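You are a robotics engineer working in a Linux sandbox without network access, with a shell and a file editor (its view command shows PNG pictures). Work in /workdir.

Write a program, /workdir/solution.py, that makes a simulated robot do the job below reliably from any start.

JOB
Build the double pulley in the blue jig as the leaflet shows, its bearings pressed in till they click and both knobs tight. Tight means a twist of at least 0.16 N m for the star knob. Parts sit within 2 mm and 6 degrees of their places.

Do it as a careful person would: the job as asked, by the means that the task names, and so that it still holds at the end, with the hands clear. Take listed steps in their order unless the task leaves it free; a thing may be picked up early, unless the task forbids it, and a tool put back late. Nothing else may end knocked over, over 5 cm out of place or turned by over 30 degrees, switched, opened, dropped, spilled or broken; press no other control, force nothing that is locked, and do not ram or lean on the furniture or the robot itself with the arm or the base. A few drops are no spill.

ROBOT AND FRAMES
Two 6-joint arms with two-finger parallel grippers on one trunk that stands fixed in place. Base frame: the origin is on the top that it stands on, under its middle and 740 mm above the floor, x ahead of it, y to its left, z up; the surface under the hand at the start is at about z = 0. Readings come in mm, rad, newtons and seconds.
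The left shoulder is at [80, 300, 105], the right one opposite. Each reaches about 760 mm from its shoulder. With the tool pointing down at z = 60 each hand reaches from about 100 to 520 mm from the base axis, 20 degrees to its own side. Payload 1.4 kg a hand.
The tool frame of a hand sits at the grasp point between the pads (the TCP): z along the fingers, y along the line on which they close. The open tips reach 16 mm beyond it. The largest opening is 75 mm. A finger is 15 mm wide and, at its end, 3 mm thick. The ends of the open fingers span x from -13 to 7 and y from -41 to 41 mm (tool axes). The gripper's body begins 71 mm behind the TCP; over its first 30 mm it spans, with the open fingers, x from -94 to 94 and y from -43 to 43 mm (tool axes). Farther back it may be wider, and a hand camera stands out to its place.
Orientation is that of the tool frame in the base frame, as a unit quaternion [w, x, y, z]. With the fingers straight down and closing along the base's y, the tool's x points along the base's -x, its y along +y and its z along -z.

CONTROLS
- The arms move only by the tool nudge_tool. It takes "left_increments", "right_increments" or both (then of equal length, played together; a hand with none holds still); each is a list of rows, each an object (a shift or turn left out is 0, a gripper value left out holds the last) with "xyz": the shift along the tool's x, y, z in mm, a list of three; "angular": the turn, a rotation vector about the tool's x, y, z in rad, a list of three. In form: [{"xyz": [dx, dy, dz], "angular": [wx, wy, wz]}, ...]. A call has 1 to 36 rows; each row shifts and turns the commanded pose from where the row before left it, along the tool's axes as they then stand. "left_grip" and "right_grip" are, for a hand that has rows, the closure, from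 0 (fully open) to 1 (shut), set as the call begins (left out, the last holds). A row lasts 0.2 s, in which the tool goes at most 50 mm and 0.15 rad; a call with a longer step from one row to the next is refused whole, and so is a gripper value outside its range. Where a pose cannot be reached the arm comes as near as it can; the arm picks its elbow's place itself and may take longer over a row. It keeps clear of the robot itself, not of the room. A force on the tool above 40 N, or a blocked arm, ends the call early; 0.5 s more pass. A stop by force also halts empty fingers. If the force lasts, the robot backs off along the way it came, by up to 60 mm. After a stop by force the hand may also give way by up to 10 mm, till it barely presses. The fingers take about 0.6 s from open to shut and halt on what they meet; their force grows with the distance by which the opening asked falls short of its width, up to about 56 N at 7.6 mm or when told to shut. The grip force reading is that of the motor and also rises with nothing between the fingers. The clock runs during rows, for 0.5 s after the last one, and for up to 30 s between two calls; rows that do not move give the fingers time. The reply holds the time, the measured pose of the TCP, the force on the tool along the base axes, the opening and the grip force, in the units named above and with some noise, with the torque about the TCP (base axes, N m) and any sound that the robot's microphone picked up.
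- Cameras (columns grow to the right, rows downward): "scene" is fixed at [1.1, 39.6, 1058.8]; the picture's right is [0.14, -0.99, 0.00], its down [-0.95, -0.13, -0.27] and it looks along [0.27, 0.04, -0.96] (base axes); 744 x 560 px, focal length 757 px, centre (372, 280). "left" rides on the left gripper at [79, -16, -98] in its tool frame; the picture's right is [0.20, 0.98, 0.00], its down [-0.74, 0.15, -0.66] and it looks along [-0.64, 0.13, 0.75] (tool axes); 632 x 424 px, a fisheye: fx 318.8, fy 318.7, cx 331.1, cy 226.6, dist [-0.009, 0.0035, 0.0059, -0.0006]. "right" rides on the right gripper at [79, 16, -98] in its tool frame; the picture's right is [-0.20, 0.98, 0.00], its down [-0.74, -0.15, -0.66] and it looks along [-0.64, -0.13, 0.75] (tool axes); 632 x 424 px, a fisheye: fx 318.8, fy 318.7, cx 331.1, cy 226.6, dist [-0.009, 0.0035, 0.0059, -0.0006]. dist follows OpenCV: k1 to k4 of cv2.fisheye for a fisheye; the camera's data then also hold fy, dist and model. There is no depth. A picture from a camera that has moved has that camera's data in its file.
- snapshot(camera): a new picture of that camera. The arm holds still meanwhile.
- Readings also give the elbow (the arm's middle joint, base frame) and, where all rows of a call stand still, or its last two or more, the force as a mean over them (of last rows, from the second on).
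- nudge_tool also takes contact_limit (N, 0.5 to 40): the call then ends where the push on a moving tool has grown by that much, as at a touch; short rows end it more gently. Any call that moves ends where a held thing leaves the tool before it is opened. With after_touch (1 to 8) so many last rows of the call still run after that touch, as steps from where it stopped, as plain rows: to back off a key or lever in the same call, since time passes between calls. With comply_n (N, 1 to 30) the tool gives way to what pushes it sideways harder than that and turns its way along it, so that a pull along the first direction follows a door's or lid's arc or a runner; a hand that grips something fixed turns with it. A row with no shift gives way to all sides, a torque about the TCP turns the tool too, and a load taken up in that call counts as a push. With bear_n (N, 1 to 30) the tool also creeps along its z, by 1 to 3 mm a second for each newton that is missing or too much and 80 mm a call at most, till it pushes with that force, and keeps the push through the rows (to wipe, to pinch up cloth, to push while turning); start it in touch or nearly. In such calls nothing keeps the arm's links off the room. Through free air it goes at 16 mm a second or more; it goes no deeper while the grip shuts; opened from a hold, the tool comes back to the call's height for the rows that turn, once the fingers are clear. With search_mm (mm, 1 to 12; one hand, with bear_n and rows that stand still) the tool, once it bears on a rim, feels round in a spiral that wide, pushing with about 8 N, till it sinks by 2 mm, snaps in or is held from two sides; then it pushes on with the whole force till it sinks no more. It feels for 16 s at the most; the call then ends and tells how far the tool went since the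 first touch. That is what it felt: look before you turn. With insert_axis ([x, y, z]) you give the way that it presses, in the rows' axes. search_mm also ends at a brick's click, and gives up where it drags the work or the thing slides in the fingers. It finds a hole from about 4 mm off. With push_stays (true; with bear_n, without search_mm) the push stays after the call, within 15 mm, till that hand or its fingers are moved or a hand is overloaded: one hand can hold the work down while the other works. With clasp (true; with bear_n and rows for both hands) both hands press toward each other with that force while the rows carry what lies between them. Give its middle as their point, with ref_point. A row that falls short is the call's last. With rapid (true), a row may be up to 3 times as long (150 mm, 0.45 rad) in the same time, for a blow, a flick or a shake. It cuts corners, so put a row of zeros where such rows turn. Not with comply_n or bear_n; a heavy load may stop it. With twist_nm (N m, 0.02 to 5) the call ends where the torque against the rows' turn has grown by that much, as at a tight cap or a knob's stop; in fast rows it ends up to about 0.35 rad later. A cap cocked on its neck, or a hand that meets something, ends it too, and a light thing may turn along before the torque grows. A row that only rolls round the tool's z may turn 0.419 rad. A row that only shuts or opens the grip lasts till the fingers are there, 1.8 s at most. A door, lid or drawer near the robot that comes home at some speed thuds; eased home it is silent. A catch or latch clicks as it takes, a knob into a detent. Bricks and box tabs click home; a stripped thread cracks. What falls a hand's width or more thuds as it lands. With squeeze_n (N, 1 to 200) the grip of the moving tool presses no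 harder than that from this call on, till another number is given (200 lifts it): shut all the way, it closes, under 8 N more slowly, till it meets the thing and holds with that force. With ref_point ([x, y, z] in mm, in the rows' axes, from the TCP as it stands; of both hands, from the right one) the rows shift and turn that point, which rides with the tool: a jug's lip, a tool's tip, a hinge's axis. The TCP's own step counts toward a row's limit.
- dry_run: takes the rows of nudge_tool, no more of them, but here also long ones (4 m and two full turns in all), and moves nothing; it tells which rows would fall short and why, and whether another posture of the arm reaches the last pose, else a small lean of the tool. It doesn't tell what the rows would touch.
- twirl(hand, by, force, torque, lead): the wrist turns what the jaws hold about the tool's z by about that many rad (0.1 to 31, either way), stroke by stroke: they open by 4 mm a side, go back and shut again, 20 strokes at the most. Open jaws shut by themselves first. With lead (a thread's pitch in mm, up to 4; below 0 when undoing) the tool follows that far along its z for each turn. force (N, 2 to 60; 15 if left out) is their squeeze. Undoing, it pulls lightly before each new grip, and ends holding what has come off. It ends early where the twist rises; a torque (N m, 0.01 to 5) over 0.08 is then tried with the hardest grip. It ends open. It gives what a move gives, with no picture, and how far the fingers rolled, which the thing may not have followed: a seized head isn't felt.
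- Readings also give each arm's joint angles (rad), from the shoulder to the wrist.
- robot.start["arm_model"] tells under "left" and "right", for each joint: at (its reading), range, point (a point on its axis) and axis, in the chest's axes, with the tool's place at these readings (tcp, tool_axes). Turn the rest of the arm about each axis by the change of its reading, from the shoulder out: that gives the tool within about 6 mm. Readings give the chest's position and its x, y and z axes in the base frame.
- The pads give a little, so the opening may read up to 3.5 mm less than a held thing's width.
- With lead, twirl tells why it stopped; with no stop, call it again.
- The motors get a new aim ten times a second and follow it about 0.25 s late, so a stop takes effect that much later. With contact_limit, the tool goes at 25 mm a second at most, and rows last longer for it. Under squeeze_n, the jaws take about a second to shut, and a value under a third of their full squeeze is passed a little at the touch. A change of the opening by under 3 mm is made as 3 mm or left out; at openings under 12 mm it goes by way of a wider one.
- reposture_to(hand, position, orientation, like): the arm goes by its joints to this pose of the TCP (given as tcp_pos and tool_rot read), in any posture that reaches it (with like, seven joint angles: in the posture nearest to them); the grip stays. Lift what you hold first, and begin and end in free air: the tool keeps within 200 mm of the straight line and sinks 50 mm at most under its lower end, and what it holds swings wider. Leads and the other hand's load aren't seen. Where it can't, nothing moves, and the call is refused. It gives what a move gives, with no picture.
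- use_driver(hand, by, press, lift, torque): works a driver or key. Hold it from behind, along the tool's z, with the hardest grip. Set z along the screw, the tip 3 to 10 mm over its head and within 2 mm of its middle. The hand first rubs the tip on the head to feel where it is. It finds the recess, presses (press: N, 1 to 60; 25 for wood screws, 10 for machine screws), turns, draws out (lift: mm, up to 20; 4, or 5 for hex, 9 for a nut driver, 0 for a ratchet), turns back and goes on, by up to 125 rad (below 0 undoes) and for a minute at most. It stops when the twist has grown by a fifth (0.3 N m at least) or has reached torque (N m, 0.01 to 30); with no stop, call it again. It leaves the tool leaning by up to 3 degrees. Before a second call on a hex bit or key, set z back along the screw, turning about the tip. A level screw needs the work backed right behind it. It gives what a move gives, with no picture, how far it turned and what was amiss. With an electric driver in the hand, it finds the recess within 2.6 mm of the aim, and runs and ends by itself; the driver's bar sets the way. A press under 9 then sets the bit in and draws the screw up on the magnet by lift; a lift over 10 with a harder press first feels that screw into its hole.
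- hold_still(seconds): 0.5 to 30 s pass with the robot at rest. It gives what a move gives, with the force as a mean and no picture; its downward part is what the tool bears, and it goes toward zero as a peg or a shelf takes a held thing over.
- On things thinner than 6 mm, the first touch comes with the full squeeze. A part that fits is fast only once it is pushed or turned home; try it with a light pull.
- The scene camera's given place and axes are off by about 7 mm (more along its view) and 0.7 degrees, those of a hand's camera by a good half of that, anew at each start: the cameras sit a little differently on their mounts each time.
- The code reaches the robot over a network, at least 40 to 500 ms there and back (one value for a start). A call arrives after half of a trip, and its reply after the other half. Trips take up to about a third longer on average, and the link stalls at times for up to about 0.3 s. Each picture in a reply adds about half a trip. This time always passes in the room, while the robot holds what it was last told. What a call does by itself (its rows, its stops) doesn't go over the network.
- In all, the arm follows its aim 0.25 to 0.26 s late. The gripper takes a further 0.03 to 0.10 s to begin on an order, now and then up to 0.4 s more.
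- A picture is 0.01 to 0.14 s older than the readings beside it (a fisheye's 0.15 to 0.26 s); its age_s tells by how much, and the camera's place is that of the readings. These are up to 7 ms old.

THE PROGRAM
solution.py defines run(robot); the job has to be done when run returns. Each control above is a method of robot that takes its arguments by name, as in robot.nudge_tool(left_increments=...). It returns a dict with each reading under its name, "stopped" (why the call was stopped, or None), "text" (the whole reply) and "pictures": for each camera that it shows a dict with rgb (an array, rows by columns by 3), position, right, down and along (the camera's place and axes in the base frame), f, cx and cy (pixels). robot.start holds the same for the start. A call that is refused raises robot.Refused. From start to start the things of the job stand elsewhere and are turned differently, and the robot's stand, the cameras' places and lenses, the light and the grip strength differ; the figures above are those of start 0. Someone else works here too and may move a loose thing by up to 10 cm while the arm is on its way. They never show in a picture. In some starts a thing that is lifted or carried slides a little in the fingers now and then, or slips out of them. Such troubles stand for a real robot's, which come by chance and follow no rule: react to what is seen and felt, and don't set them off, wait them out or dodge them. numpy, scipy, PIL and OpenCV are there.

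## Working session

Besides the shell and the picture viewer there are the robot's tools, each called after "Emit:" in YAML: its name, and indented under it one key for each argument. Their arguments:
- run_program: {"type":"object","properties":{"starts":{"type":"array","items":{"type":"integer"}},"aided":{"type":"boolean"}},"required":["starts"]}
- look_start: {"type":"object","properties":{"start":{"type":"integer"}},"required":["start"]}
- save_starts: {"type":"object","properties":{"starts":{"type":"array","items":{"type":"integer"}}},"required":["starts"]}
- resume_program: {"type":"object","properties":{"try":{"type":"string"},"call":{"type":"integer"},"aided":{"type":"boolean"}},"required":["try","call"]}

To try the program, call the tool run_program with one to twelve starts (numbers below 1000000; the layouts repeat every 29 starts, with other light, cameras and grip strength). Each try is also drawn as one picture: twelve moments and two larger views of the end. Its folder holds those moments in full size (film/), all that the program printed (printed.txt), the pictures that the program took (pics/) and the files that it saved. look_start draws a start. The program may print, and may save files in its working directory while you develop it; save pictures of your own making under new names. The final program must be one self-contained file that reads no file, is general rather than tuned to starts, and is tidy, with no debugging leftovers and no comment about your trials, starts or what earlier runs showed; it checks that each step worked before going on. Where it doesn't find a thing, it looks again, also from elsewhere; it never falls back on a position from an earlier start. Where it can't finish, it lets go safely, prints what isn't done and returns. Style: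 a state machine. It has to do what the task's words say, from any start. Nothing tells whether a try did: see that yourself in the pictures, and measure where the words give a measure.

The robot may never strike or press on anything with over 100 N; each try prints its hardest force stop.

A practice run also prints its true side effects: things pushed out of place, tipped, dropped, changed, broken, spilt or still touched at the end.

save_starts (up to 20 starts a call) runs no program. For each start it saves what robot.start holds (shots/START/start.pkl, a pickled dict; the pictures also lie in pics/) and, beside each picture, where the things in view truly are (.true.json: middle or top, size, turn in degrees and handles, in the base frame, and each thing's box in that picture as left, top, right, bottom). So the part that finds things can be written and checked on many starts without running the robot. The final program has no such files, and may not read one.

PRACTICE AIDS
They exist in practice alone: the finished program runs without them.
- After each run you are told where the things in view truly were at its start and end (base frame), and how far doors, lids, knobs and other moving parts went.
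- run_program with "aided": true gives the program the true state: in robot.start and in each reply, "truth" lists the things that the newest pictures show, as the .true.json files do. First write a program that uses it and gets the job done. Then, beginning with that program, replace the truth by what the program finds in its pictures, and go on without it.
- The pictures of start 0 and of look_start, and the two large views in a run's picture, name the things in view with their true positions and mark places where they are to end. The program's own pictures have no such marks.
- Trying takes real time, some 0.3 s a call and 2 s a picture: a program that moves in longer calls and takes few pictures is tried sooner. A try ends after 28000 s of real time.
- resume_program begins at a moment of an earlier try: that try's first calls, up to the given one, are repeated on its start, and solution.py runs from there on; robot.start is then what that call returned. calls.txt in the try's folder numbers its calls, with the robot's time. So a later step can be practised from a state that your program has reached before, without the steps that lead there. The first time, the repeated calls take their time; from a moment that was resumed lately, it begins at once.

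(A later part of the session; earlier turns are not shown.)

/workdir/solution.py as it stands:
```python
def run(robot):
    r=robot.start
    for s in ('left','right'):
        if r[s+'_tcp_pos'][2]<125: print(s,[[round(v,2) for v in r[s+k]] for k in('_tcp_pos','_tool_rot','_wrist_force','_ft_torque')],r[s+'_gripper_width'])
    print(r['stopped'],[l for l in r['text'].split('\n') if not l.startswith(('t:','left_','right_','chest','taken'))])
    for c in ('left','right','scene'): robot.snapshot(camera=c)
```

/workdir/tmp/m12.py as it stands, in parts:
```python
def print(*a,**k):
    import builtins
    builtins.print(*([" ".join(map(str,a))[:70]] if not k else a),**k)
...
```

Emit:
resume_program:
  try: "047_start334"
  call: 579
  aided: true

```text
start 334: the program ran to its end; ended at 907 s after 3 calls; force stops 0; side effects: pulley knob is still touched; picture: runs/048_start334/film.png
truly, at the start (base frame, mm): side plate middle [333.0, 506.0, 18.0], turned -96.0 degrees; side plate middle [423.0, 495.0, 18.0], turned -96.0 degrees; axle bolt middle [322.0, 322.0, 26.0], turned 55.0 degrees; flanged bush middle [403.0, 299.0, 5.0], turned -86.0 degrees; pulley wheel middle [266.0, -57.0, 8.0], turned -175.0 degrees; spacer middle [379.0, -88.0, 4.0], turned -16.0 degrees; washer middle [298.0, -232.0, 17.0], turned -63.0 degrees; axle bolt middle [431.0, 122.0, 26.0], turned -16.0 degrees; flanged bush middle [391.0, 370.0, 5.0], turned 168.0 degrees; pulley wheel middle [442.0, -8.0, 8.0], turned 119.0 degrees; spacer middle [172.0, -15.0, 4.0], turned -109.0 degrees; washer middle [344.0, -208.0, 17.0], turned -63.0 degrees; ball bearing middle [142.0, -207.0, 5.0], turned -2.0 degrees; star knob middle [160.0, 223.0, 11.0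], turned 55.0 degrees; ball bearing middle [240.0, 112.0, 5.0], turned 136.0 degrees; star knob middle [409.0, -196.0, 11.0], turned -15.0 degrees
truly, at the end (base frame, mm): side plate middle [328.0, 125.0, 18.0], turned -91.0 degrees; side plate middle [324.0, 128.0, 72.0], turned -98.0 degrees; pulley wheel middle [328.0, 165.0, 31.0], turned -162.0 degrees; washer middle [244.0, 167.0, 1.0], turned 3.0 degrees; pulley wheel middle [327.0, 85.0, 30.0], turned -177.0 degrees; ball bearing middle [327.0, 85.0, 34.0], turned -51.0 degrees; star knob middle [330.0, 159.0, 74.0], turned -121.0 degrees; star knob middle [409.0, -196.0, 11.0], turned -15.0 degrees; washer pegs middle [321.0, -220.0, 10.0], turned -63.0 degrees; pulley leaflet middle [597.0, 125.0, 133.0], turned -90.0 degrees; enamel mug middle [568.0, -405.0, 40.0], turned 50.0 degrees; hex key middle [548.0, -235.0, 3.0], turned -115.0 degrees; plate rest middle [378.0, 501.0, 8.0], turned -96.0 degrees; tape measure middle [638.0, -205.0, 33.0], turned -70.0 degrees; insulating tape middle [668.0, -325.0, 10.0], turned -90.0 degrees; notebook middle [608.0, 475.0, 7.0], turned -84.0 degrees
left [[331.1, 159.2, 81.3], [0.03, 0.73, -0.68, 0.0], [-2.3, 0.6, 4.7], [0.02, -0.05, -0.02]] 35.7
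None ["left joints allow a turn about the tool's z of: [4.189, 0.0]"]
```

Emit:
resume_program:
  try: "047_start334"
  call: 580
  aided: true

```text
start 334: the program ran to its end; ended at 914 s after 3 calls; force stops 0; side effects: pulley knob is still touched; picture: runs/049_start334/film.png
truly, at the start (base frame, mm): side plate middle [333.0, 506.0, 18.0], turned -96.0 degrees; side plate middle [423.0, 495.0, 18.0], turned -96.0 degrees; axle bolt middle [322.0, 322.0, 26.0], turned 55.0 degrees; flanged bush middle [403.0, 299.0, 5.0], turned -86.0 degrees; pulley wheel middle [266.0, -57.0, 8.0], turned -175.0 degrees; spacer middle [379.0, -88.0, 4.0], turned -16.0 degrees; washer middle [298.0, -232.0, 17.0], turned -63.0 degrees; axle bolt middle [431.0, 122.0, 26.0], turned -16.0 degrees; flanged bush middle [391.0, 370.0, 5.0], turned 168.0 degrees; pulley wheel middle [442.0, -8.0, 8.0], turned 119.0 degrees; spacer middle [172.0, -15.0, 4.0], turned -109.0 degrees; washer middle [344.0, -208.0, 17.0], turned -63.0 degrees; ball bearing middle [142.0, -207.0, 5.0], turned -2.0 degrees; star knob middle [160.0, 223.0, 11.0], turned 55.0 degrees; ball bearing middle [240.0, 112.0, 5.0], turned 136.0 degrees; star knob middle [409.0, -196.0, 11.0], turned -15.0 degrees
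truly, at the end (base frame, mm): side plate middle [328.0, 125.0, 18.0], turned -91.0 degrees; side plate middle [316.0, 132.0, 74.0], turned -110.0 degrees; axle bolt middle [328.0, 165.0, 36.0], turned 22.0 degrees; pulley wheel middle [328.0, 165.0, 30.0], turned -163.0 degrees; washer middle [244.0, 167.0, 1.0], turned 3.0 degrees; pulley wheel middle [327.0, 85.0, 30.0], turned -177.0 degrees; washer middle [328.0, 165.0, 57.0], turned -10.0 degrees; ball bearing middle [327.0, 85.0, 34.0], turned -51.0 degrees; star knob middle [317.0, 163.0, 75.0], turned 24.0 degrees; star knob middle [409.0, -196.0, 11.0], turned -15.0 degrees; washer pegs middle [321.0, -220.0, 10.0], turned -63.0 degrees; pulley leaflet middle [597.0, 125.0, 133.0], turned -90.0 degrees; enamel mug middle [568.0, -405.0, 40.0], turned 50.0 degrees; hex key middle [548.0, -235.0, 3.0], turned -115.0 degrees; plate rest middle [378.0, 501.0, 8.0], turned -96.0 degrees; tape measure middle [638.0, -205.0, 33.0], turned -70.0 degrees
left [[319.8, 170.3, 81.1], [-0.02, 0.87, 0.5, -0.03], [-5.5, -2.4, 14.5], [-0.13, -0.03, 0.06]] 35.7
None ["left joints allow a turn about the tool's z of: [0.349, -3.84]"]
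```

Emit:
resume_program:
  try: "047_start334"
  call: 582
  aided: true

```text
start 334: the program ran to its end; ended at 920 s after 3 calls; force stops 0; side effects: none; picture: runs/050_start334/film.png
truly, at the start (base frame, mm): side plate middle [333.0, 506.0, 18.0], turned -96.0 degrees; side plate middle [423.0, 495.0, 18.0], turned -96.0 degrees; axle bolt middle [322.0, 322.0, 26.0], turned 55.0 degrees; flanged bush middle [403.0, 299.0, 5.0], turned -86.0 degrees; pulley wheel middle [266.0, -57.0, 8.0], turned -175.0 degrees; spacer middle [379.0, -88.0, 4.0], turned -16.0 degrees; washer middle [298.0, -232.0, 17.0], turned -63.0 degrees; axle bolt middle [431.0, 122.0, 26.0], turned -16.0 degrees; flanged bush middle [391.0, 370.0, 5.0], turned 168.0 degrees; pulley wheel middle [442.0, -8.0, 8.0], turned 119.0 degrees; spacer middle [172.0, -15.0, 4.0], turned -109.0 degrees; washer middle [344.0, -208.0, 17.0], turned -63.0 degrees; ball bearing middle [142.0, -207.0, 5.0], turned -2.0 degrees; star knob middle [160.0, 223.0, 11.0], turned 55.0 degrees; ball bearing middle [240.0, 112.0, 5.0], turned 136.0 degrees; star knob middle [409.0, -196.0, 11.0], turned -15.0 degrees
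truly, at the end (base frame, mm): side plate middle [328.0, 124.0, 19.0], turned -90.0 degrees; side plate middle [321.0, 124.0, 80.0], turned -100.0 degrees; axle bolt middle [328.0, 161.0, 37.0], turned 33.0 degrees; pulley wheel middle [328.0, 161.0, 33.0], turned -161.0 degrees; spacer middle [329.0, 84.0, 43.0], turned 33.0 degrees; washer middle [243.0, 166.0, 1.0], turned 7.0 degrees; axle bolt middle [328.0, 84.0, 36.0], turned -30.0 degrees; pulley wheel middle [328.0, 84.0, 31.0], turned -176.0 degrees; washer middle [328.0, 156.0, 59.0], turned -1.0 degrees; ball bearing middle [328.0, 84.0, 34.0], turned -50.0 degrees; star knob middle [222.0, 190.0, 11.0], turned -67.0 degrees; star knob middle [409.0, -196.0, 11.0], turned -15.0 degrees; washer pegs middle [321.0, -220.0, 10.0], turned -63.0 degrees; pulley leaflet middle [597.0, 125.0, 133.0], turned -90.0 degrees; enamel mug middle [568.0, -405.0, 40.0], turned 50.0 degrees; hex key middle [548.0, -235.0, 3.0], turned -115.0 degrees
left [[326.9, 161.5, 84.7], [0.03, 0.73, -0.68, -0.01], [2.9, -0.3, -0.1], [-0.04, 0.05, -0.07]] 51.8
None ["left joints allow a turn about the tool's z of: [4.189, 0.0]"]
```

```bash
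cd /workdir && ls runs/048_start334/pics; python3 -c "
import cv2,numpy as np,glob
ims=[cv2.imread(f) for f in ['runs/047_start334/pics/620_left.png']+glob.glob('runs/048_start334/pics/*left.png')[-1:]]
cv2.imwrite('tmp/a.png',np.hstack([cv2.resize(i[0:330,170:490],None,fx=2,fy=2) for i in ims]))"; grep -n "KNOB = \|^class Knob" -A22 src/35_parts.py | head -90; grep -n "BOLT_TOP\b.*=" src/*.py | head
```

```text
631_left.json
631_left.png
632_right.json
632_right.png
633_scene.json
633_scene.png
250:class Knob(Kind):
251-    name, radius, height, period = 'star knob', 19.0, 21.0, 2 * np.pi / 5
252-    tip_level, touch_level, width, gape = 5.0, 15.0, 35.0, 52.0
253-    off_centre, core_radius, grip_turn = 2.5, 18.0, 36
254-    pieces = [(np.vstack([rod(3.8, 9, 19.5, 12) + 14.7 * out, rod(6, 8.5, 20.5, 12) + 8.5 * out]), 'black', 'other')
255-              for out in ring(1.0, 0.0, 5)]
256-    pieces.append((rod(10.5, 0, 8.5), 'brass glare', 'other'))
257-    material = 'black brass glare'
258-    rims = (10.5, 0, 'brass glare', 'other'), (6, 0, 'brass glare', 'other', True), (8.8, 20.5, 'brass glare', 'darker')
259-    shape = np.array([8.8, 6.0, 20.5, 18.4, 20.0, 8.0, 3.8])
260-
261-    def score(self, plan):
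262-        return (ramp(plan.ring('brass glare', 21, 5.5, 8.5), 0.05, 0.5) * plan.ring('black', 17, 10.5, 14)
263-                * plan.ring('table', 10, 26, 32, 0.6))
264-
265-    def outline(self, eye):
266-        insert, hole, top, lobe, high, low, tip = self.shape
267-        outline = Outline().circle(insert, top, 'brass glare', 'darker', count=28)
268-        outline.circle(hole, top, 'brass glare', 'darker', True, count=16)
269-        for out in ring(1.0, 0.0, 5):
270-            for keep, level in ((averted(eye, 0.1), high), (facing(eye, 0.1), low)):
271-                outline.circle(tip, level, 'black', 'other', keep=lambda normals: keep(normals) & (normals @ out > 0.4),
272-                               count=20, centre=(lobe - tip) * out[:2])
--
400:BOLT, PLATE, BUSH, WHEEL, BEARING, SPACER, WASHER, KNOB = KINDS = (
401-    Bolt(), Plate(), Bush(), Wheel(), Bearing(), Spacer(), Washer(), Knob())
402-POSTURES = {
403-    BOLT: (BOLT, LyingBolt(BOLT, 1.65, (0, 0, 38), 10, 0.06)),
404-    PLATE: (Fallen(PLATE),),
405-    BUSH: (Fallen(BUSH), Fallen(BUSH, np.pi, (0, 0, 1), 26, 1.15), Fallen(BUSH, np.pi / 2, (0, 0, 1), 26, 0.6)),
406-    WHEEL: (Fallen(WHEEL), Fallen(WHEEL, np.pi, (0, 0, 6), 58, 1.15), Fallen(WHEEL, np.pi / 2, (0, 0, 8), 58, 0.6)),
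407-    BEARING: (FallenBearing(BEARING), FallenBearing(BEARING, np.pi / 2, (0, 0, 5), 29, 0.6)),
408-    SPACER: (Fallen(SPACER), Fallen(SPACER, np.pi / 2, (0, 0, 4), 20, 0.6)),
409-    WASHER: (Fallen(WASHER),),
410-    KNOB: (Fallen(KNOB), Fallen(KNOB, np.pi, (0, 0, 12), 35, 1.6), Fallen(KNOB, 1.06, (-4.5, 0, 14), 35, 0.2),
411-           Fallen(KNOB, np.pi / 2, (-4.5, 0, 14), 35, 0.2), Fallen(KNOB, -np.pi / 2, (-4.5, 0, 14), 35, 0.2))}
412-
413-
414-def in_line(eye, core, other, within):
415-    """Whether an eye has the middle of one part's core in line with another's core."""
416-    sight = core.mean(0) - eye
417-    return norm(np.cross(other - eye, sight / norm(sight))).min() < within
418-
419-
420-def find_parts(picture, kinds, middle, reach):
421-    """The parts that a picture shows within reach of a point: their kinds, scores and fits."""
422-    plan, fits, found = Plan(picture, middle[:2] - reach, middle[:2] + reach, 2.0), [], []
src/70_plan.py:5:BOLT_TOP, WHEEL_TOP = 61.0, 38.4
src/77_knob.py:44:        arm.move(self.hand_at(BOLT_TOP + 3.5, 0), 0.7, 1.5, tries=6)
```

View /workdir/tmp/a.png

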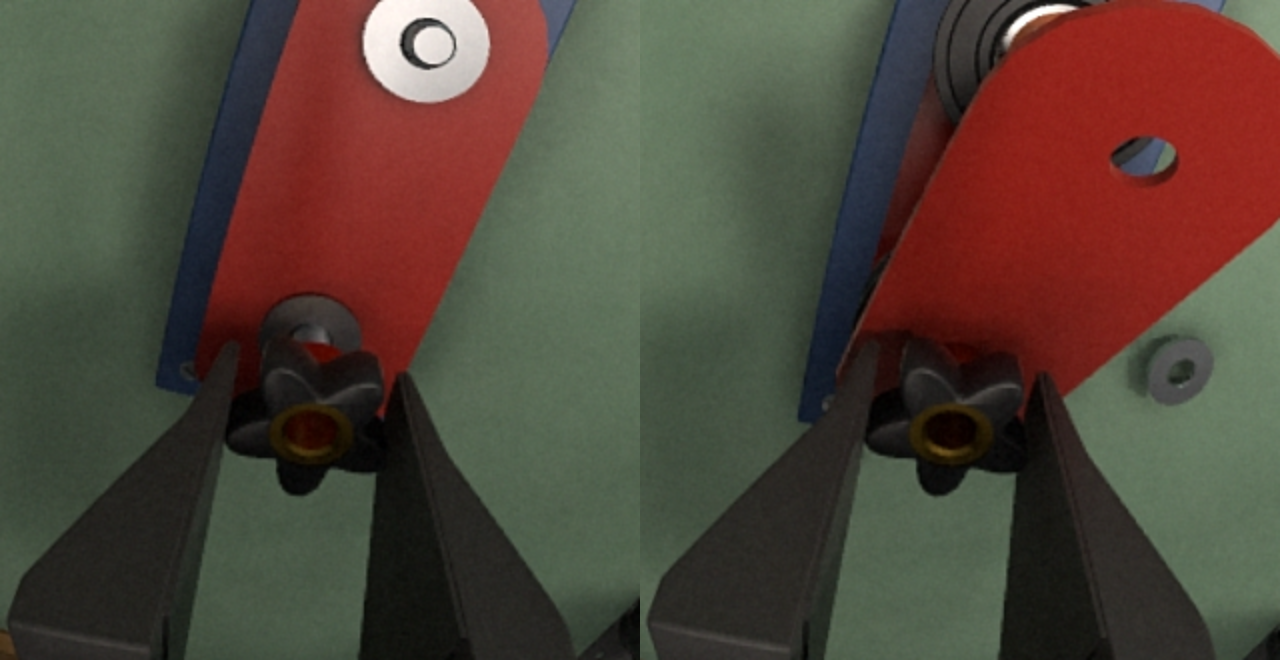

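Emit:
resume_program:
  try: "047_start334"
  call: 575
  aided: true

```text
start 334: the program ran to its end; ended at 902 s after 3 calls; force stops 0; side effects: pulley knob is still touched; picture: runs/051_start334/film.png
truly, at the start (base frame, mm): side plate middle [333.0, 506.0, 18.0], turned -96.0 degrees; side plate middle [423.0, 495.0, 18.0], turned -96.0 degrees; axle bolt middle [322.0, 322.0, 26.0], turned 55.0 degrees; flanged bush middle [403.0, 299.0, 5.0], turned -86.0 degrees; pulley wheel middle [266.0, -57.0, 8.0], turned -175.0 degrees; spacer middle [379.0, -88.0, 4.0], turned -16.0 degrees; washer middle [298.0, -232.0, 17.0], turned -63.0 degrees; axle bolt middle [431.0, 122.0, 26.0], turned -16.0 degrees; flanged bush middle [391.0, 370.0, 5.0], turned 168.0 degrees; pulley wheel middle [442.0, -8.0, 8.0], turned 119.0 degrees; spacer middle [172.0, -15.0, 4.0], turned -109.0 degrees; washer middle [344.0, -208.0, 17.0], turned -63.0 degrees; ball bearing middle [142.0, -207.0, 5.0], turned -2.0 degrees; star knob middle [160.0, 223.0, 11.0], turned 55.0 degrees; ball bearing middle [240.0, 112.0, 5.0], turned 136.0 degrees; star knob middle [409.0, -196.0, 11.0], turned -15.0 degrees
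truly, at the end (base frame, mm): side plate middle [327.0, 126.0, 18.0], turned -90.0 degrees; side plate middle [328.0, 126.0, 48.0], turned -90.0 degrees; axle bolt middle [328.0, 165.0, 36.0], turned 30.0 degrees; pulley wheel middle [328.0, 165.0, 30.0], turned -156.0 degrees; washer middle [327.0, 86.0, 51.0], turned -55.0 degrees; axle bolt middle [328.0, 85.0, 36.0], turned -30.0 degrees; pulley wheel middle [327.0, 85.0, 30.0], turned -176.0 degrees; washer middle [328.0, 166.0, 51.0], turned -4.0 degrees; star knob middle [327.0, 164.0, 80.0], turned -120.0 degrees; star knob middle [409.0, -196.0, 11.0], turned -15.0 degrees; washer pegs middle [321.0, -220.0, 10.0], turned -63.0 degrees; pulley leaflet middle [597.0, 125.0, 133.0], turned -90.0 degrees; enamel mug middle [568.0, -405.0, 40.0], turned 50.0 degrees; hex key middle [548.0, -235.0, 3.0], turned -115.0 degrees; plate rest middle [378.0, 501.0, 8.0], turned -96.0 degrees; tape measure middle [638.0, -205.0, 33.0], turned -70.0 degrees
left [[327.2, 162.2, 88.2], [0.02, 0.74, -0.67, -0.01], [-0.1, 0.0, 0.7], [0.02, -0.01, 0.0]] 35.7
None []
```

Emit:
resume_program:
  try: "047_start334"
  call: 577
  aided: true

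```text
start 334: the program ran to its end; ended at 904 s after 3 calls; force stops 0; side effects: pulley knob is still touched; picture: runs/052_start334/film.png
truly, at the start (base frame, mm): side plate middle [333.0, 506.0, 18.0], turned -96.0 degrees; side plate middle [423.0, 495.0, 18.0], turned -96.0 degrees; axle bolt middle [322.0, 322.0, 26.0], turned 55.0 degrees; flanged bush middle [403.0, 299.0, 5.0], turned -86.0 degrees; pulley wheel middle [266.0, -57.0, 8.0], turned -175.0 degrees; spacer middle [379.0, -88.0, 4.0], turned -16.0 degrees; washer middle [298.0, -232.0, 17.0], turned -63.0 degrees; axle bolt middle [431.0, 122.0, 26.0], turned -16.0 degrees; flanged bush middle [391.0, 370.0, 5.0], turned 168.0 degrees; pulley wheel middle [442.0, -8.0, 8.0], turned 119.0 degrees; spacer middle [172.0, -15.0, 4.0], turned -109.0 degrees; washer middle [344.0, -208.0, 17.0], turned -63.0 degrees; ball bearing middle [142.0, -207.0, 5.0], turned -2.0 degrees; star knob middle [160.0, 223.0, 11.0], turned 55.0 degrees; ball bearing middle [240.0, 112.0, 5.0], turned 136.0 degrees; star knob middle [409.0, -196.0, 11.0], turned -15.0 degrees
truly, at the end (base frame, mm): side plate middle [327.0, 126.0, 18.0], turned -90.0 degrees; side plate middle [328.0, 126.0, 48.0], turned -90.0 degrees; pulley wheel middle [328.0, 165.0, 30.0], turned -156.0 degrees; washer middle [327.0, 86.0, 51.0], turned -55.0 degrees; axle bolt middle [328.0, 85.0, 36.0], turned -30.0 degrees; pulley wheel middle [327.0, 85.0, 30.0], turned -176.0 degrees; washer middle [328.0, 166.0, 51.0], turned -4.0 degrees; star knob middle [328.0, 164.0, 75.0], turned -121.0 degrees; star knob middle [409.0, -196.0, 11.0], turned -15.0 degrees; washer pegs middle [321.0,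 -220.0, 10.0], turned -63.0 degrees; pulley leaflet middle [597.0, 125.0, 133.0], turned -90.0 degrees; enamel mug middle [568.0, -405.0, 40.0], turned 50.0 degrees; hex key middle [548.0, -235.0, 3.0], turned -115.0 degrees; plate rest middle [378.0, 501.0, 8.0], turned -96.0 degrees; tape measure middle [638.0, -205.0, 33.0], turned -70.0 degrees; insulating tape middle [668.0, -325.0, 10.0], turned -90.0 degrees
left [[328.6, 162.2, 83.8], [0.03, 0.74, -0.68, -0.01], [-3.5, 1.1, -2.7], [-0.02, -0.04, -0.03]] 35.7
None ["left joints allow a turn about the tool's z of: [4.189, 0.0]"]
```

Emit:
resume_program:
  try: "047_start334"
  call: 578
  aided: true

```text
start 334: the program ran to its end; ended at 906 s after 3 calls; force stops 0; side effects: pulley knob is still touched; picture: runs/053_start334/film.png
truly, at the start (base frame, mm): side plate middle [333.0, 506.0, 18.0], turned -96.0 degrees; side plate middle [423.0, 495.0, 18.0], turned -96.0 degrees; axle bolt middle [322.0, 322.0, 26.0], turned 55.0 degrees; flanged bush middle [403.0, 299.0, 5.0], turned -86.0 degrees; pulley wheel middle [266.0, -57.0, 8.0], turned -175.0 degrees; spacer middle [379.0, -88.0, 4.0], turned -16.0 degrees; washer middle [298.0, -232.0, 17.0], turned -63.0 degrees; axle bolt middle [431.0, 122.0, 26.0], turned -16.0 degrees; flanged bush middle [391.0, 370.0, 5.0], turned 168.0 degrees; pulley wheel middle [442.0, -8.0, 8.0], turned 119.0 degrees; spacer middle [172.0, -15.0, 4.0], turned -109.0 degrees; washer middle [344.0, -208.0, 17.0], turned -63.0 degrees; ball bearing middle [142.0, -207.0, 5.0], turned -2.0 degrees; star knob middle [160.0, 223.0, 11.0], turned 55.0 degrees; ball bearing middle [240.0, 112.0, 5.0], turned 136.0 degrees; star knob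 middle [409.0, -196.0, 11.0], turned -15.0 degrees
truly, at the end (base frame, mm): side plate middle [327.0, 126.0, 18.0], turned -90.0 degrees; side plate middle [328.0, 126.0, 48.0], turned -90.0 degrees; pulley wheel middle [328.0, 165.0, 30.0], turned -156.0 degrees; washer middle [327.0, 86.0, 51.0], turned -55.0 degrees; axle bolt middle [328.0, 85.0, 36.0], turned -30.0 degrees; pulley wheel middle [327.0, 85.0, 30.0], turned -176.0 degrees; washer middle [328.0, 166.0, 51.0], turned -4.0 degrees; star knob middle [329.0, 164.0, 74.0], turned -121.0 degrees; star knob middle [409.0, -196.0, 11.0], turned -15.0 degrees; washer pegs middle [321.0, -220.0, 10.0], turned -63.0 degrees; pulley leaflet middle [597.0, 125.0, 133.0], turned -90.0 degrees; enamel mug middle [568.0, -405.0, 40.0], turned 50.0 degrees; hex key middle [548.0, -235.0, 3.0], turned -115.0 degrees; plate rest middle [378.0, 501.0, 8.0], turned -96.0 degrees; tape measure middle [638.0, -205.0, 33.0], turned -70.0 degrees; insulating tape middle [668.0, -325.0, 10.0], turned -90.0 degrees
left [[329.3, 162.1, 82.3], [0.03, 0.74, -0.68, -0.01], [-0.1, -0.1, -0.5], [0.0, 0.01, -0.02]] 35.7
None ["left joints allow a turn about the tool's z of: [4.189, 0.0]"]
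```

```bash
cd /workdir && cat > tmp/peek2.py <<'E'
def run(robot):
    for k in range(9):
        r=robot.nudge_tool(left_increments=[{'xyz':[0,0,0.8]}])
        T=robot.snapshot(camera='left')['truth']
        print(r['left_tcp_pos'],r['left_wrist_force'],' '.join('%s<%.1f,%.1f z%.1f-%.1f t%.0f>'%(t['name'][-5:],*t['centre'][:2],*t['foot_top_z'],t['tilt']) for t in T if t['name'] in('side plate','star knob','axle bolt') and t['foot_top_z'][1]>45))
E
cp tmp/peek2.py solution.py
```

```text
(no output)
```

Emit:
resume_program:
  try: "047_start334"
  call: 578
  aided: true

```text
start 334: the program ran to its end; ended at 919 s after 18 calls; force stops 0; side effects: pulley knob is still touched; picture: runs/054_start334/film.png
truly, at the start (base frame, mm): side plate middle [333.0, 506.0, 18.0], turned -96.0 degrees; side plate middle [423.0, 495.0, 18.0], turned -96.0 degrees; axle bolt middle [322.0, 322.0, 26.0], turned 55.0 degrees; flanged bush middle [403.0, 299.0, 5.0], turned -86.0 degrees; pulley wheel middle [266.0, -57.0, 8.0], turned -175.0 degrees; spacer middle [379.0, -88.0, 4.0], turned -16.0 degrees; washer middle [298.0, -232.0, 17.0], turned -63.0 degrees; axle bolt middle [431.0, 122.0, 26.0], turned -16.0 degrees; flanged bush middle [391.0, 370.0, 5.0], turned 168.0 degrees; pulley wheel middle [442.0, -8.0, 8.0], turned 119.0 degrees; spacer middle [172.0, -15.0, 4.0], turned -109.0 degrees; washer middle [344.0, -208.0, 17.0], turned -63.0 degrees; ball bearing middle [142.0, -207.0, 5.0], turned -2.0 degrees; star knob middle [160.0, 223.0, 11.0], turned 55.0 degrees; ball bearing middle [240.0, 112.0, 5.0], turned 136.0 degrees; star knob middle [409.0, -196.0, 11.0], turned -15.0 degrees
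truly, at the end (base frame, mm): side plate middle [328.0, 125.0, 18.0], turned -91.0 degrees; side plate middle [328.0, 125.0, 48.0], turned -89.0 degrees; pulley wheel middle [328.0, 165.0, 30.0], turned -156.0 degrees; washer middle [328.0, 85.0, 51.0], turned -54.0 degrees; axle bolt middle [328.0, 85.0, 36.0], turned -30.0 degrees; pulley wheel middle [327.0, 85.0, 30.0], turned -177.0 degrees; washer middle [328.0, 165.0, 51.0], turned -84.0 degrees; star knob middle [328.0, 164.0, 72.0], turned -121.0 degrees; star knob middle [409.0, -196.0, 11.0], turned -15.0 degrees; washer pegs middle [321.0, -220.0, 10.0], turned -63.0 degrees; pulley leaflet middle [597.0, 125.0, 133.0], turned -90.0 degrees; enamel mug middle [568.0, -405.0, 40.0], turned 50.0 degrees; hex key middle [548.0, -235.0, 3.0], turned -115.0 degrees; plate rest middle [378.0, 501.0, 8.0], turned -96.0 degrees; tape measure middle [638.0, -205.0, 33.0], turned -70.0 degrees; insulating tape middle [668.0, -325.0, 10.0], turned -90.0 degrees
[328.1, 162.5, 80.4] [3.1, -1.2, 1.0] plate<328.0,125.0 z46.0-49.0 t0>  bolt<328.0,85.0 z10.0-61.0 t0>  knob<327.0,164.0 z61.0-83.0 t1>
[328.0, 162.3, 80.3] [1.1, -0.5, 0.4] plate<328.0,125.0 z46.0-49.0 t0>  bolt<328.0,85.0 z10.0-61.0 t0>  knob<327.0,164.0 z61.0-83.0 t1>
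[328.5, 162.3, 80.2] [1.3, -1.0, 2.5] plate<328.0,125.0 z46.0-49.0 t0>  bolt<328.0,85.0 z10.0-61.0 t0>  knob<328.0,164.0 z61.0-83.0 t1>
[328.3, 161.7, 80.4] [2.4, -0.4, 5.3] plate<328.0,125.0 z46.0-49.0 t0>  bolt<328.0,85.0 z10.0-61.0 t0>  knob<328.0,164.0 z61.0-83.0 t1>
[328.2, 161.7, 80.1] [2.1, -0.2, 7.4] plate<328.0,125.0 z46.0-49.0 t0>  bolt<328.0,85.0 z10.0-61.0 t0>  knob<328.0,164.0 z61.0-83.0 t1>
[327.7, 161.1, 80.3] [2.9, 0.3, 6.8] plate<328.0,125.0 z46.0-49.0 t0>  bolt<328.0,85.0 z10.0-61.0 t0>  knob<328.0,164.0 z61.0-83.0 t1>
[327.9, 161.6, 80.0] [2.0, 1.1, 9.6] plate<328.0,125.0 z46.0-49.0 t0>  bolt<328.0,85.0 z10.0-61.0 t0>  knob<328.0,164.0 z61.0-83.0 t1>
[327.9, 161.5, 80.0] [0.7, 0.4, 9.2] plate<328.0,125.0 z46.0-49.0 t0>  bolt<328.0,85.0 z10.0-61.0 t0>  knob<328.0,164.0 z61.0-83.0 t1>
[327.9, 161.4, 79.8] [0.2, 1.2, 13.9] plate<328.0,125.0 z46.0-49.0 t0>  bolt<328.0,85.0 z10.0-61.0 t0>  knob<328.0,164.0 z61.0-83.0 t2>
```

View /workdir/runs/047_start330/film.png

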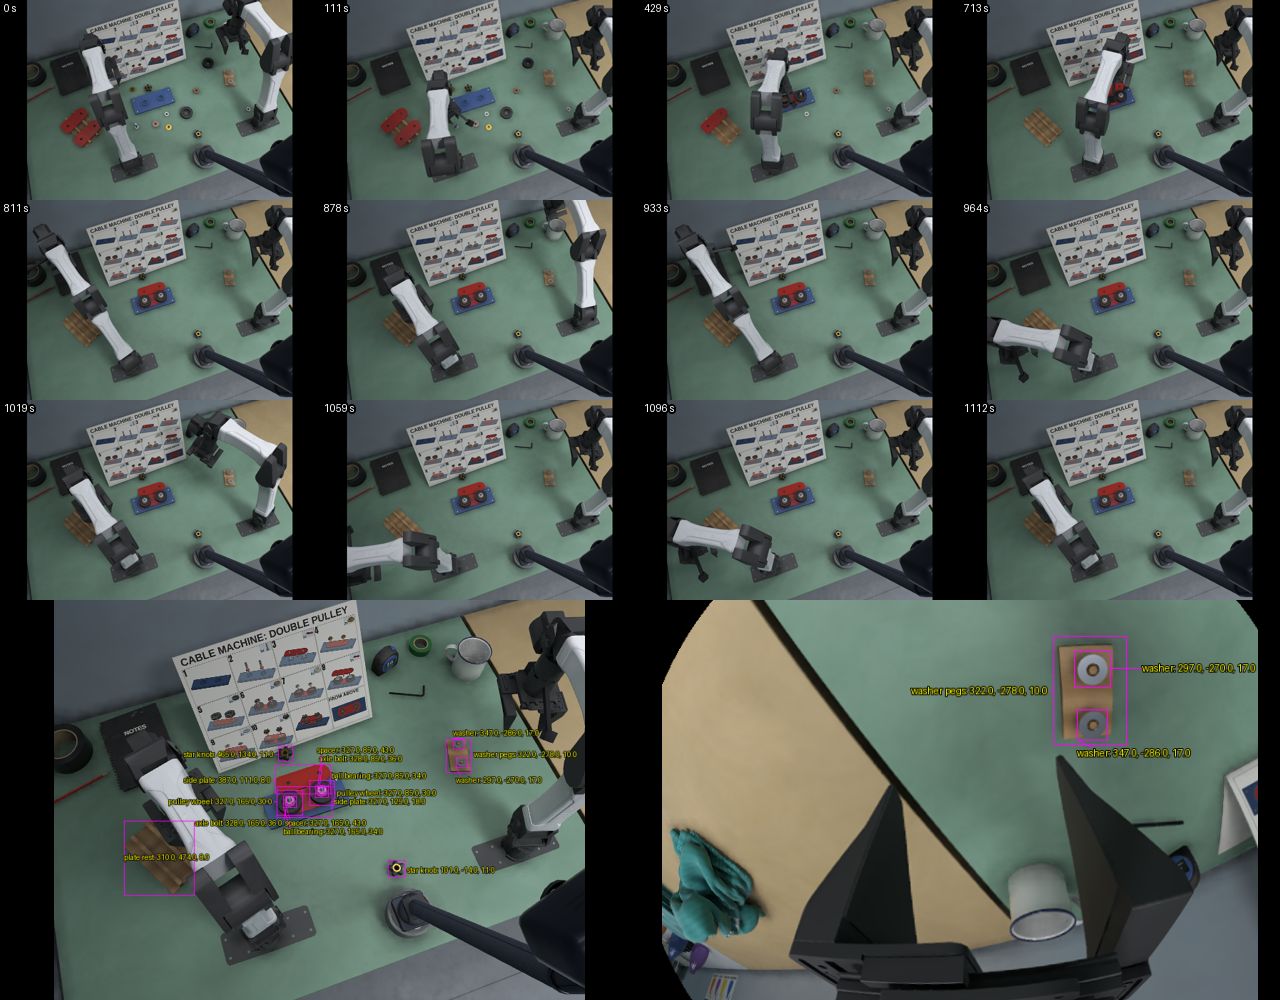

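```bash
cd /workdir && ls runs/047_start330/pics/*.png | sed 's/.*\///;s/.png//;s/_left/l/;s/_right/r/;s/_scene/s/' | awk '$1+0>=480' | tr '\n' ' '; cat src/70_plan.py
```

```text
481l 483l 489l 493l 507l 510l 512l 521l 526l 528l 530l 532l 535l 536s 538l 539s 541l 542s 544l 545s 547l 548s 550l 551s 553l 554s 557r 558s 560r 561s 563r 564s 566r 567s 570r 571s 573r 574s 577l 578s 580l 581s 584l 585s 587l 588s 590l 591s 593l 594s 596l 597s 600r 601s 603r 604s 606r 607s 609r 610s 612r 613s 615r 616s 619l 620s 622l 623s 625l 626s 628l 629s 631l 632s 634l 635s 637l 638s 640l 641s 644r 645s 647r 648s 650r 651s 653r 654s 657r 658s 661l 662s 664l 665s 667l 668s 671l 672s 675l 676s 678l 679s 681l 682s 684l 685s 687l 688s 690l 691s 693l # ----------------------------------------------------------------------------
# The leaflet's steps, and which hand takes what in which grip.
# ----------------------------------------------------------------------------

BOLT_TOP, WHEEL_TOP = 61.0, 38.4
YAWS = np.radians(np.arange(0, 360, 6))
PITCHES = np.array([-0.7, -0.6, -0.45, -0.3, -0.15, 0.0, 0.1, 0.2, 0.3, 0.4, 0.5, 0.6, 0.7, 0.8])
TIPPINGS = np.arange(-1.3, 1.31, 0.04)
STROKE = np.radians(216)


def turned(yaws):
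    return pose(rot=spin(2, yaws))


class Seat:
    """A part's place in the jig: its axles, its underside's level, and the levels at which it can catch on the way."""

    def __init__(self, kind, axles, level, catches):
        self.kind, self.axles, self.level, self.catches = kind, axles, level, catches
        self.turns = YAWS[::{BOLT: 10, PLATE: 60}.get(kind, 1)]
        self.name = kind.name + {(0,): ' on the left', (1,): ' on the right'}.get(axles, '')

    def pose(self, level):
        """In the jig's frame; the plates lie across both axles, their round ends to the right."""
        return flat_pose(*AXLES[list(self.axles), :2].mean(0), -np.pi / 2 * (self.kind is PLATE), level)


def leaflet_steps():
    steps = ((BOLT, 10.0, 16.4), (PLATE, 16.4, BOLT_TOP), (BUSH, 19.4, BOLT_TOP), (WHEEL, 22.4, BOLT_TOP, 28.4),
             (BEARING, 28.5, BOLT_TOP), (SPACER, 38.5, BOLT_TOP), (PLATE, 46.5, BOLT_TOP), (WASHER, 49.5, BOLT_TOP),
             (KNOB, 52.5, BOLT_TOP))
    return [[Seat(kind, axles, level, catches) for axles in ([(0, 1)] if kind is PLATE else [(0,), (1,)])]
            for kind, level, *catches in steps]


class Move:
    """A hand's grip on a loose part, for a seat; with relay, the part first goes to a better place on the table."""

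    def __init__(self, cost, arm, thing, grip, seat, relay):
        self.cost, self.arm, self.thing, self.grip, self.seat, self.relay = cost, arm, thing, grip, seat, relay


class Planner(Workplace):
    WORTH_TIPPING = 5.0
    DRAG_OPENING = 10.0

    def __init__(self, robot):
        super().__init__(robot)
        self.failed_grips = []

    def strain(self, arm, hands, lift, heights, opening):
        """The cost of coming straight down by lift to these poses of a hand."""
        shape, hands = hands.shape[:-2], hands.reshape(-1, 4, 4)
        room = np.minimum(arm.room(hands), arm.room(shifted(hands, lift * UP)))
        cost = np.where(room > 0.04, 0.6 * ramp(-room, -0.2, -0.04), np.inf)
        able = np.isfinite(cost)
        ends = np.array([hands[able], shifted(hands[able], lift * UP)])
        cost[able] += (self.crowding(arm, ends, heights, opening) + self.hindrance(arm, ends, heights)).max(0)
        return cost.reshape(shape)

    @staticmethod
    def grips(kind):
        """All grips on a kind of part by pitch and yaw, and what each costs of itself."""
        pitch, yaw = np.meshgrid(PITCHES, YAWS, indexing='ij')
        fits = np.round(np.degrees(yaw)) % kind.grip_turn == 0
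        cost = 5 * pitch ** 2 + 0.3 * (pitch < 0) + np.where(fits, 0, np.inf)
        return kind.grip(yaw, pitch), cost

    def pick_costs(self, arm, thing, grips):
        """The cost of taking a part up in these grips; those like one that has failed there cost more."""
        hands, kind = thing.pose @ grips, thing.kind
        cost = self.strain(arm, hands, 30 + max(kind.tip_level, 0), self.room.heights(thing), kind.gape)
        for side, failed in self.failed_grips:
            if side == arm.side:
                cost += 1.5 * ramp(-turn_between(hands, failed), -0.8, 0) * (norm(hands[..., :3, 3] - failed[:3, 3]) < 25)
        return cost

    def seat_strain(self, arm, seat, grips):
        """The cost of putting a part on in these grips, turned as its seat is."""
        lift = seat.catches[0] - seat.level + (36 if seat.kind is BOLT else 10)
        return self.strain(arm, self.room.jig @ seat.pose(seat.level) @ grips, lift,
                           self.room.heights(open_axles=seat.axles), seat.kind.width + 10)

    def seat_costs(self, arm, seat, grips):
        """For grips by pitch and yaw, the cost of putting the part on with its best turn."""
        cost = self.seat_strain(arm, seat, grips)
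        cost[PITCHES < (-0.35 if seat.kind is PLATE else 0)] = np.inf
        if seat.kind is KNOB:
            stroke = np.isfinite(cost).sum(1, keepdims=True) * YAWS[1]
            cost = np.where((PITCHES[:, None] == 0) & (stroke >= STROKE / 1.5), cost + 3 * ramp(-stroke, -STROKE, 0), np.inf)
        return np.min([np.roll(cost, shift, 1) for shift in range(0, len(YAWS), len(YAWS) // len(seat.turns))], 0)

    @staticmethod
    def tipping(kind, held):
        """For a tipped part at these poses in the hand, by pitch: how low the hand can go, and the cost of letting go."""
        hands, points = pose(rot=tool_rot(0.0, TIPPINGS)), hand_points(kind.width + 12)
        parts = hands @ held[..., None, :, :]
        touch = -apply(parts, kind.underside())[..., 2].min(-1)
        height = np.maximum(touch, (np.where(points[:, 2] < -60, 10, 1) - apply(hands, points)[..., 2]).max(-1))
        tilt = np.arccos(np.clip((parts @ kind.lie)[..., 2, 2], -1, 1))
        return height, 20 * np.maximum(tilt - kind.rights_within, 0) + tilt + (height - touch) / (2 + 20 * kind.rights_within)

    def onward_costs(self, arm, kind, seat):
        """For all grips on a part, the cost of what follows: putting it on, or tipping it upright."""
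        if kind.tilt:
            cost = self.tipping(kind, inverse(self.grips(kind)[0]))[1].min(-1)
            return np.where(cost < self.WORTH_TIPPING, cost, np.inf)
        return self.seat_costs(arm, seat, self.grips(kind)[0])

    def best_move(self, seats):
        """The cheapest way, if any, to fill one of the seats, bearing in mind the other; a fallen part goes first."""
        things, best = self.room.surest(seats[0].kind), {}
        onward = {(arm, kind, seat): self.onward_costs(arm, kind, seat)
                  for arm in self.arms for kind in {thing.kind for thing in things} for seat in seats}
        for thing in things:
            grips, own = self.grips(thing.kind)
            detour = (12 if thing.kind.tilt else 2.5) + 4 * thing.relays
            for arm in self.arms:
                picking = own + self.pick_costs(arm, thing, grips)
                for seat in seats:
                    for relay, cost in ((False, picking + onward[arm, thing.kind, seat]), (True, picking + detour)):
                        if cost.min() < best.get((thing, seat), Move(np.inf, *[None] * 5)).cost:
                            best[thing, seat] = Move(cost.min(), arm, thing, grips.reshape(-1, 4, 4)[cost.argmin()], seat, relay)

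        def in_all(move):
            rest = [other.cost for other in best.values() if other.thing is not move.thing and other.seat is not move.seat]
            return 1.01 * move.cost + min(rest, default=0.0) - 20 * (move.thing.kind not in KINDS)

        return min(best.values(), key=in_all, default=None)

    def hemmed_in(self, move):
        """Whether a fallen part lies against, or under, other things so that it cannot be gripped and lifted."""
        thing = move.thing
        if thing.kind in KINDS or thing.pose[2, 3] > 12:
            return False
        leans = thing.kind.tip_level < 0 and abs((thing.pose @ move.grip)[2, 1]) > 0.12
        return leans or max(self.pick_costs(move.arm, thing, move.grip), self.room.overhang(thing)) > 4.5

    def freeing_shift(self, thing, heights):
        """The shift over the table after which a part can best be gripped."""
        kind, shifts = thing.kind, np.vstack([ring(length, 0.0, 16) for length in (25, 50, 80)])
        parts = shifted(flat_pose(*thing.pose[:2, 3], yaw_of(thing.pose)), shifts * np.linspace(0.25, 1, 4)[:, None, None])
        rubs = self.room.crowding(heights, apply(parts, kind.underside())[..., None, :])
        grips, own = (table[np.isin(PITCHES, (0, 0.4)), ::6] for table in self.grips(kind))
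        picks = [own + self.strain(arm, parts[-1, :, None, None] @ grips, 30, heights, kind.gape) for arm in self.arms]
        new_rubs = np.maximum(rubs - np.minimum.accumulate(rubs), 0).max((0, 2))
        costs = np.min(picks, (0, 2, 3)) + new_rubs + rubs[-1].max(-1) / 2 + rubs.mean((0, 2)) + norm(shifts) / 50
        return shifts[costs.argmin()]

    def way_out(self, thing):
        """For a part that is hemmed in: a hand, its pose with the fingertips on top of the part, and a shift that frees it."""
        heights, kind = self.room.heights(thing), thing.kind
        shift = self.freeing_shift(thing, heights)
        yaw, pitch = mesh(YAWS[::3], (0.0, 0.3, 0.6))
        rot = tool_rot(yaw, pitch)
        hands = pose(apply(thing.pose, kind.height * UP) - TIP * rot[..., 2], rot)
        costs = np.array([self.strain(arm, np.array([hands, shifted(hands, shift)]), 25, heights, self.DRAG_OPENING).max(0)
                          + pitch + 0.05 * turn_between(hands, arm.hand) + 0.3 * (arm.side in self.parked) for arm in self.arms])
        if not np.isfinite(costs.min()):
            raise Setback('no hand reaches the ' + kind.name)
        index, choice = np.unravel_index(costs.argmin(), costs.shape)
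        note('way out', shift, costs.min(), pitch[choice])
        return self.arms[index], hands[choice], shift

    def spots(self, kind, heights, near):
        """Poses on the bare table, by place and turn, and what each place costs."""
        clear = self.room.bare_cells() & ~heights.any(0)
        space = cv2.distanceTransform(clear.astype(np.uint8), cv2.DIST_L2, 5)[::5, ::5].ravel() * Room.CELL - kind.radius
        cells = self.room.cells[::5, ::5].reshape(-1, 2)
        cost = np.where(space > 0, norm(cells - near[:2]) / 400 + 1.5 * ramp(-space, -45, 0), np.inf)
        chosen = np.argsort(cost)[:160]
        return pose(np.column_stack([cells[chosen], 0 * chosen]))[:, None] @ turned(YAWS[::4]), cost[chosen, None]

    def free_spot(self, arm, seat):
        """The pose on the table for the held part from which it will best get on."""
        kind, heights, onward = arm.load.kind, self.room.heights(), np.inf
        spots, cost = self.spots(kind, heights, (self.room.jig @ seat.pose(0))[:3, 3])
        grips, own = self.grips(kind)
        for other in self.arms:
            costs = own + self.onward_costs(other, kind, seat)
            for column in (0, len(YAWS) // 2):
                row = costs[:, column].argmin()
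                picking = self.strain(other, spots @ grips[row, column], 25, heights, kind.gape)
                onward = np.minimum(onward, costs[row, column] + picking)
        if kind.grip_turn < 180:
            onward = np.sort(onward, 1)[:, 4:5]
        cost = cost + np.minimum(onward, 12) + self.strain(arm, spots @ inverse(arm.load.pose), 25, heights, kind.gape)
        if not np.isfinite(cost.min()):
            raise Setback('no free place for the ' + kind.name)
        note('spot', cost.min(), spots.reshape(-1, 4, 4)[cost.argmin(), :2, 3])
        return spots.reshape(-1, 4, 4)[cost.argmin()]

    def tipping_pose(self, arm):
        """The pose of the hand at which the tipped part that it holds is best let go."""
        kind, heights = arm.load.kind, self.room.heights()
        height, own = self.tipping(kind, arm.load.pose)
        chosen = np.argsort(own)[:2]
        spots, cost = self.spots(kind, heights, (self.room.jig[:3, 3] + shoulder(arm.side)) / 2)
        hands = spots[:, :, None] @ pose(height[chosen, None] * UP, tool_rot(0.0, TIPPINGS[chosen]))
        cost = cost[..., None] + own[chosen] + self.strain(arm, hands, 30, heights, kind.gape)
        if not np.isfinite(cost.min()):
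            raise Setback('no free place for the ' + kind.name)
        note('tip', cost.min(), TIPPINGS[chosen], own[chosen], hands.reshape(-1, 4, 4)[cost.argmin(), :3, 3])
        return hands.reshape(-1, 4, 4)[cost.argmin()]
```

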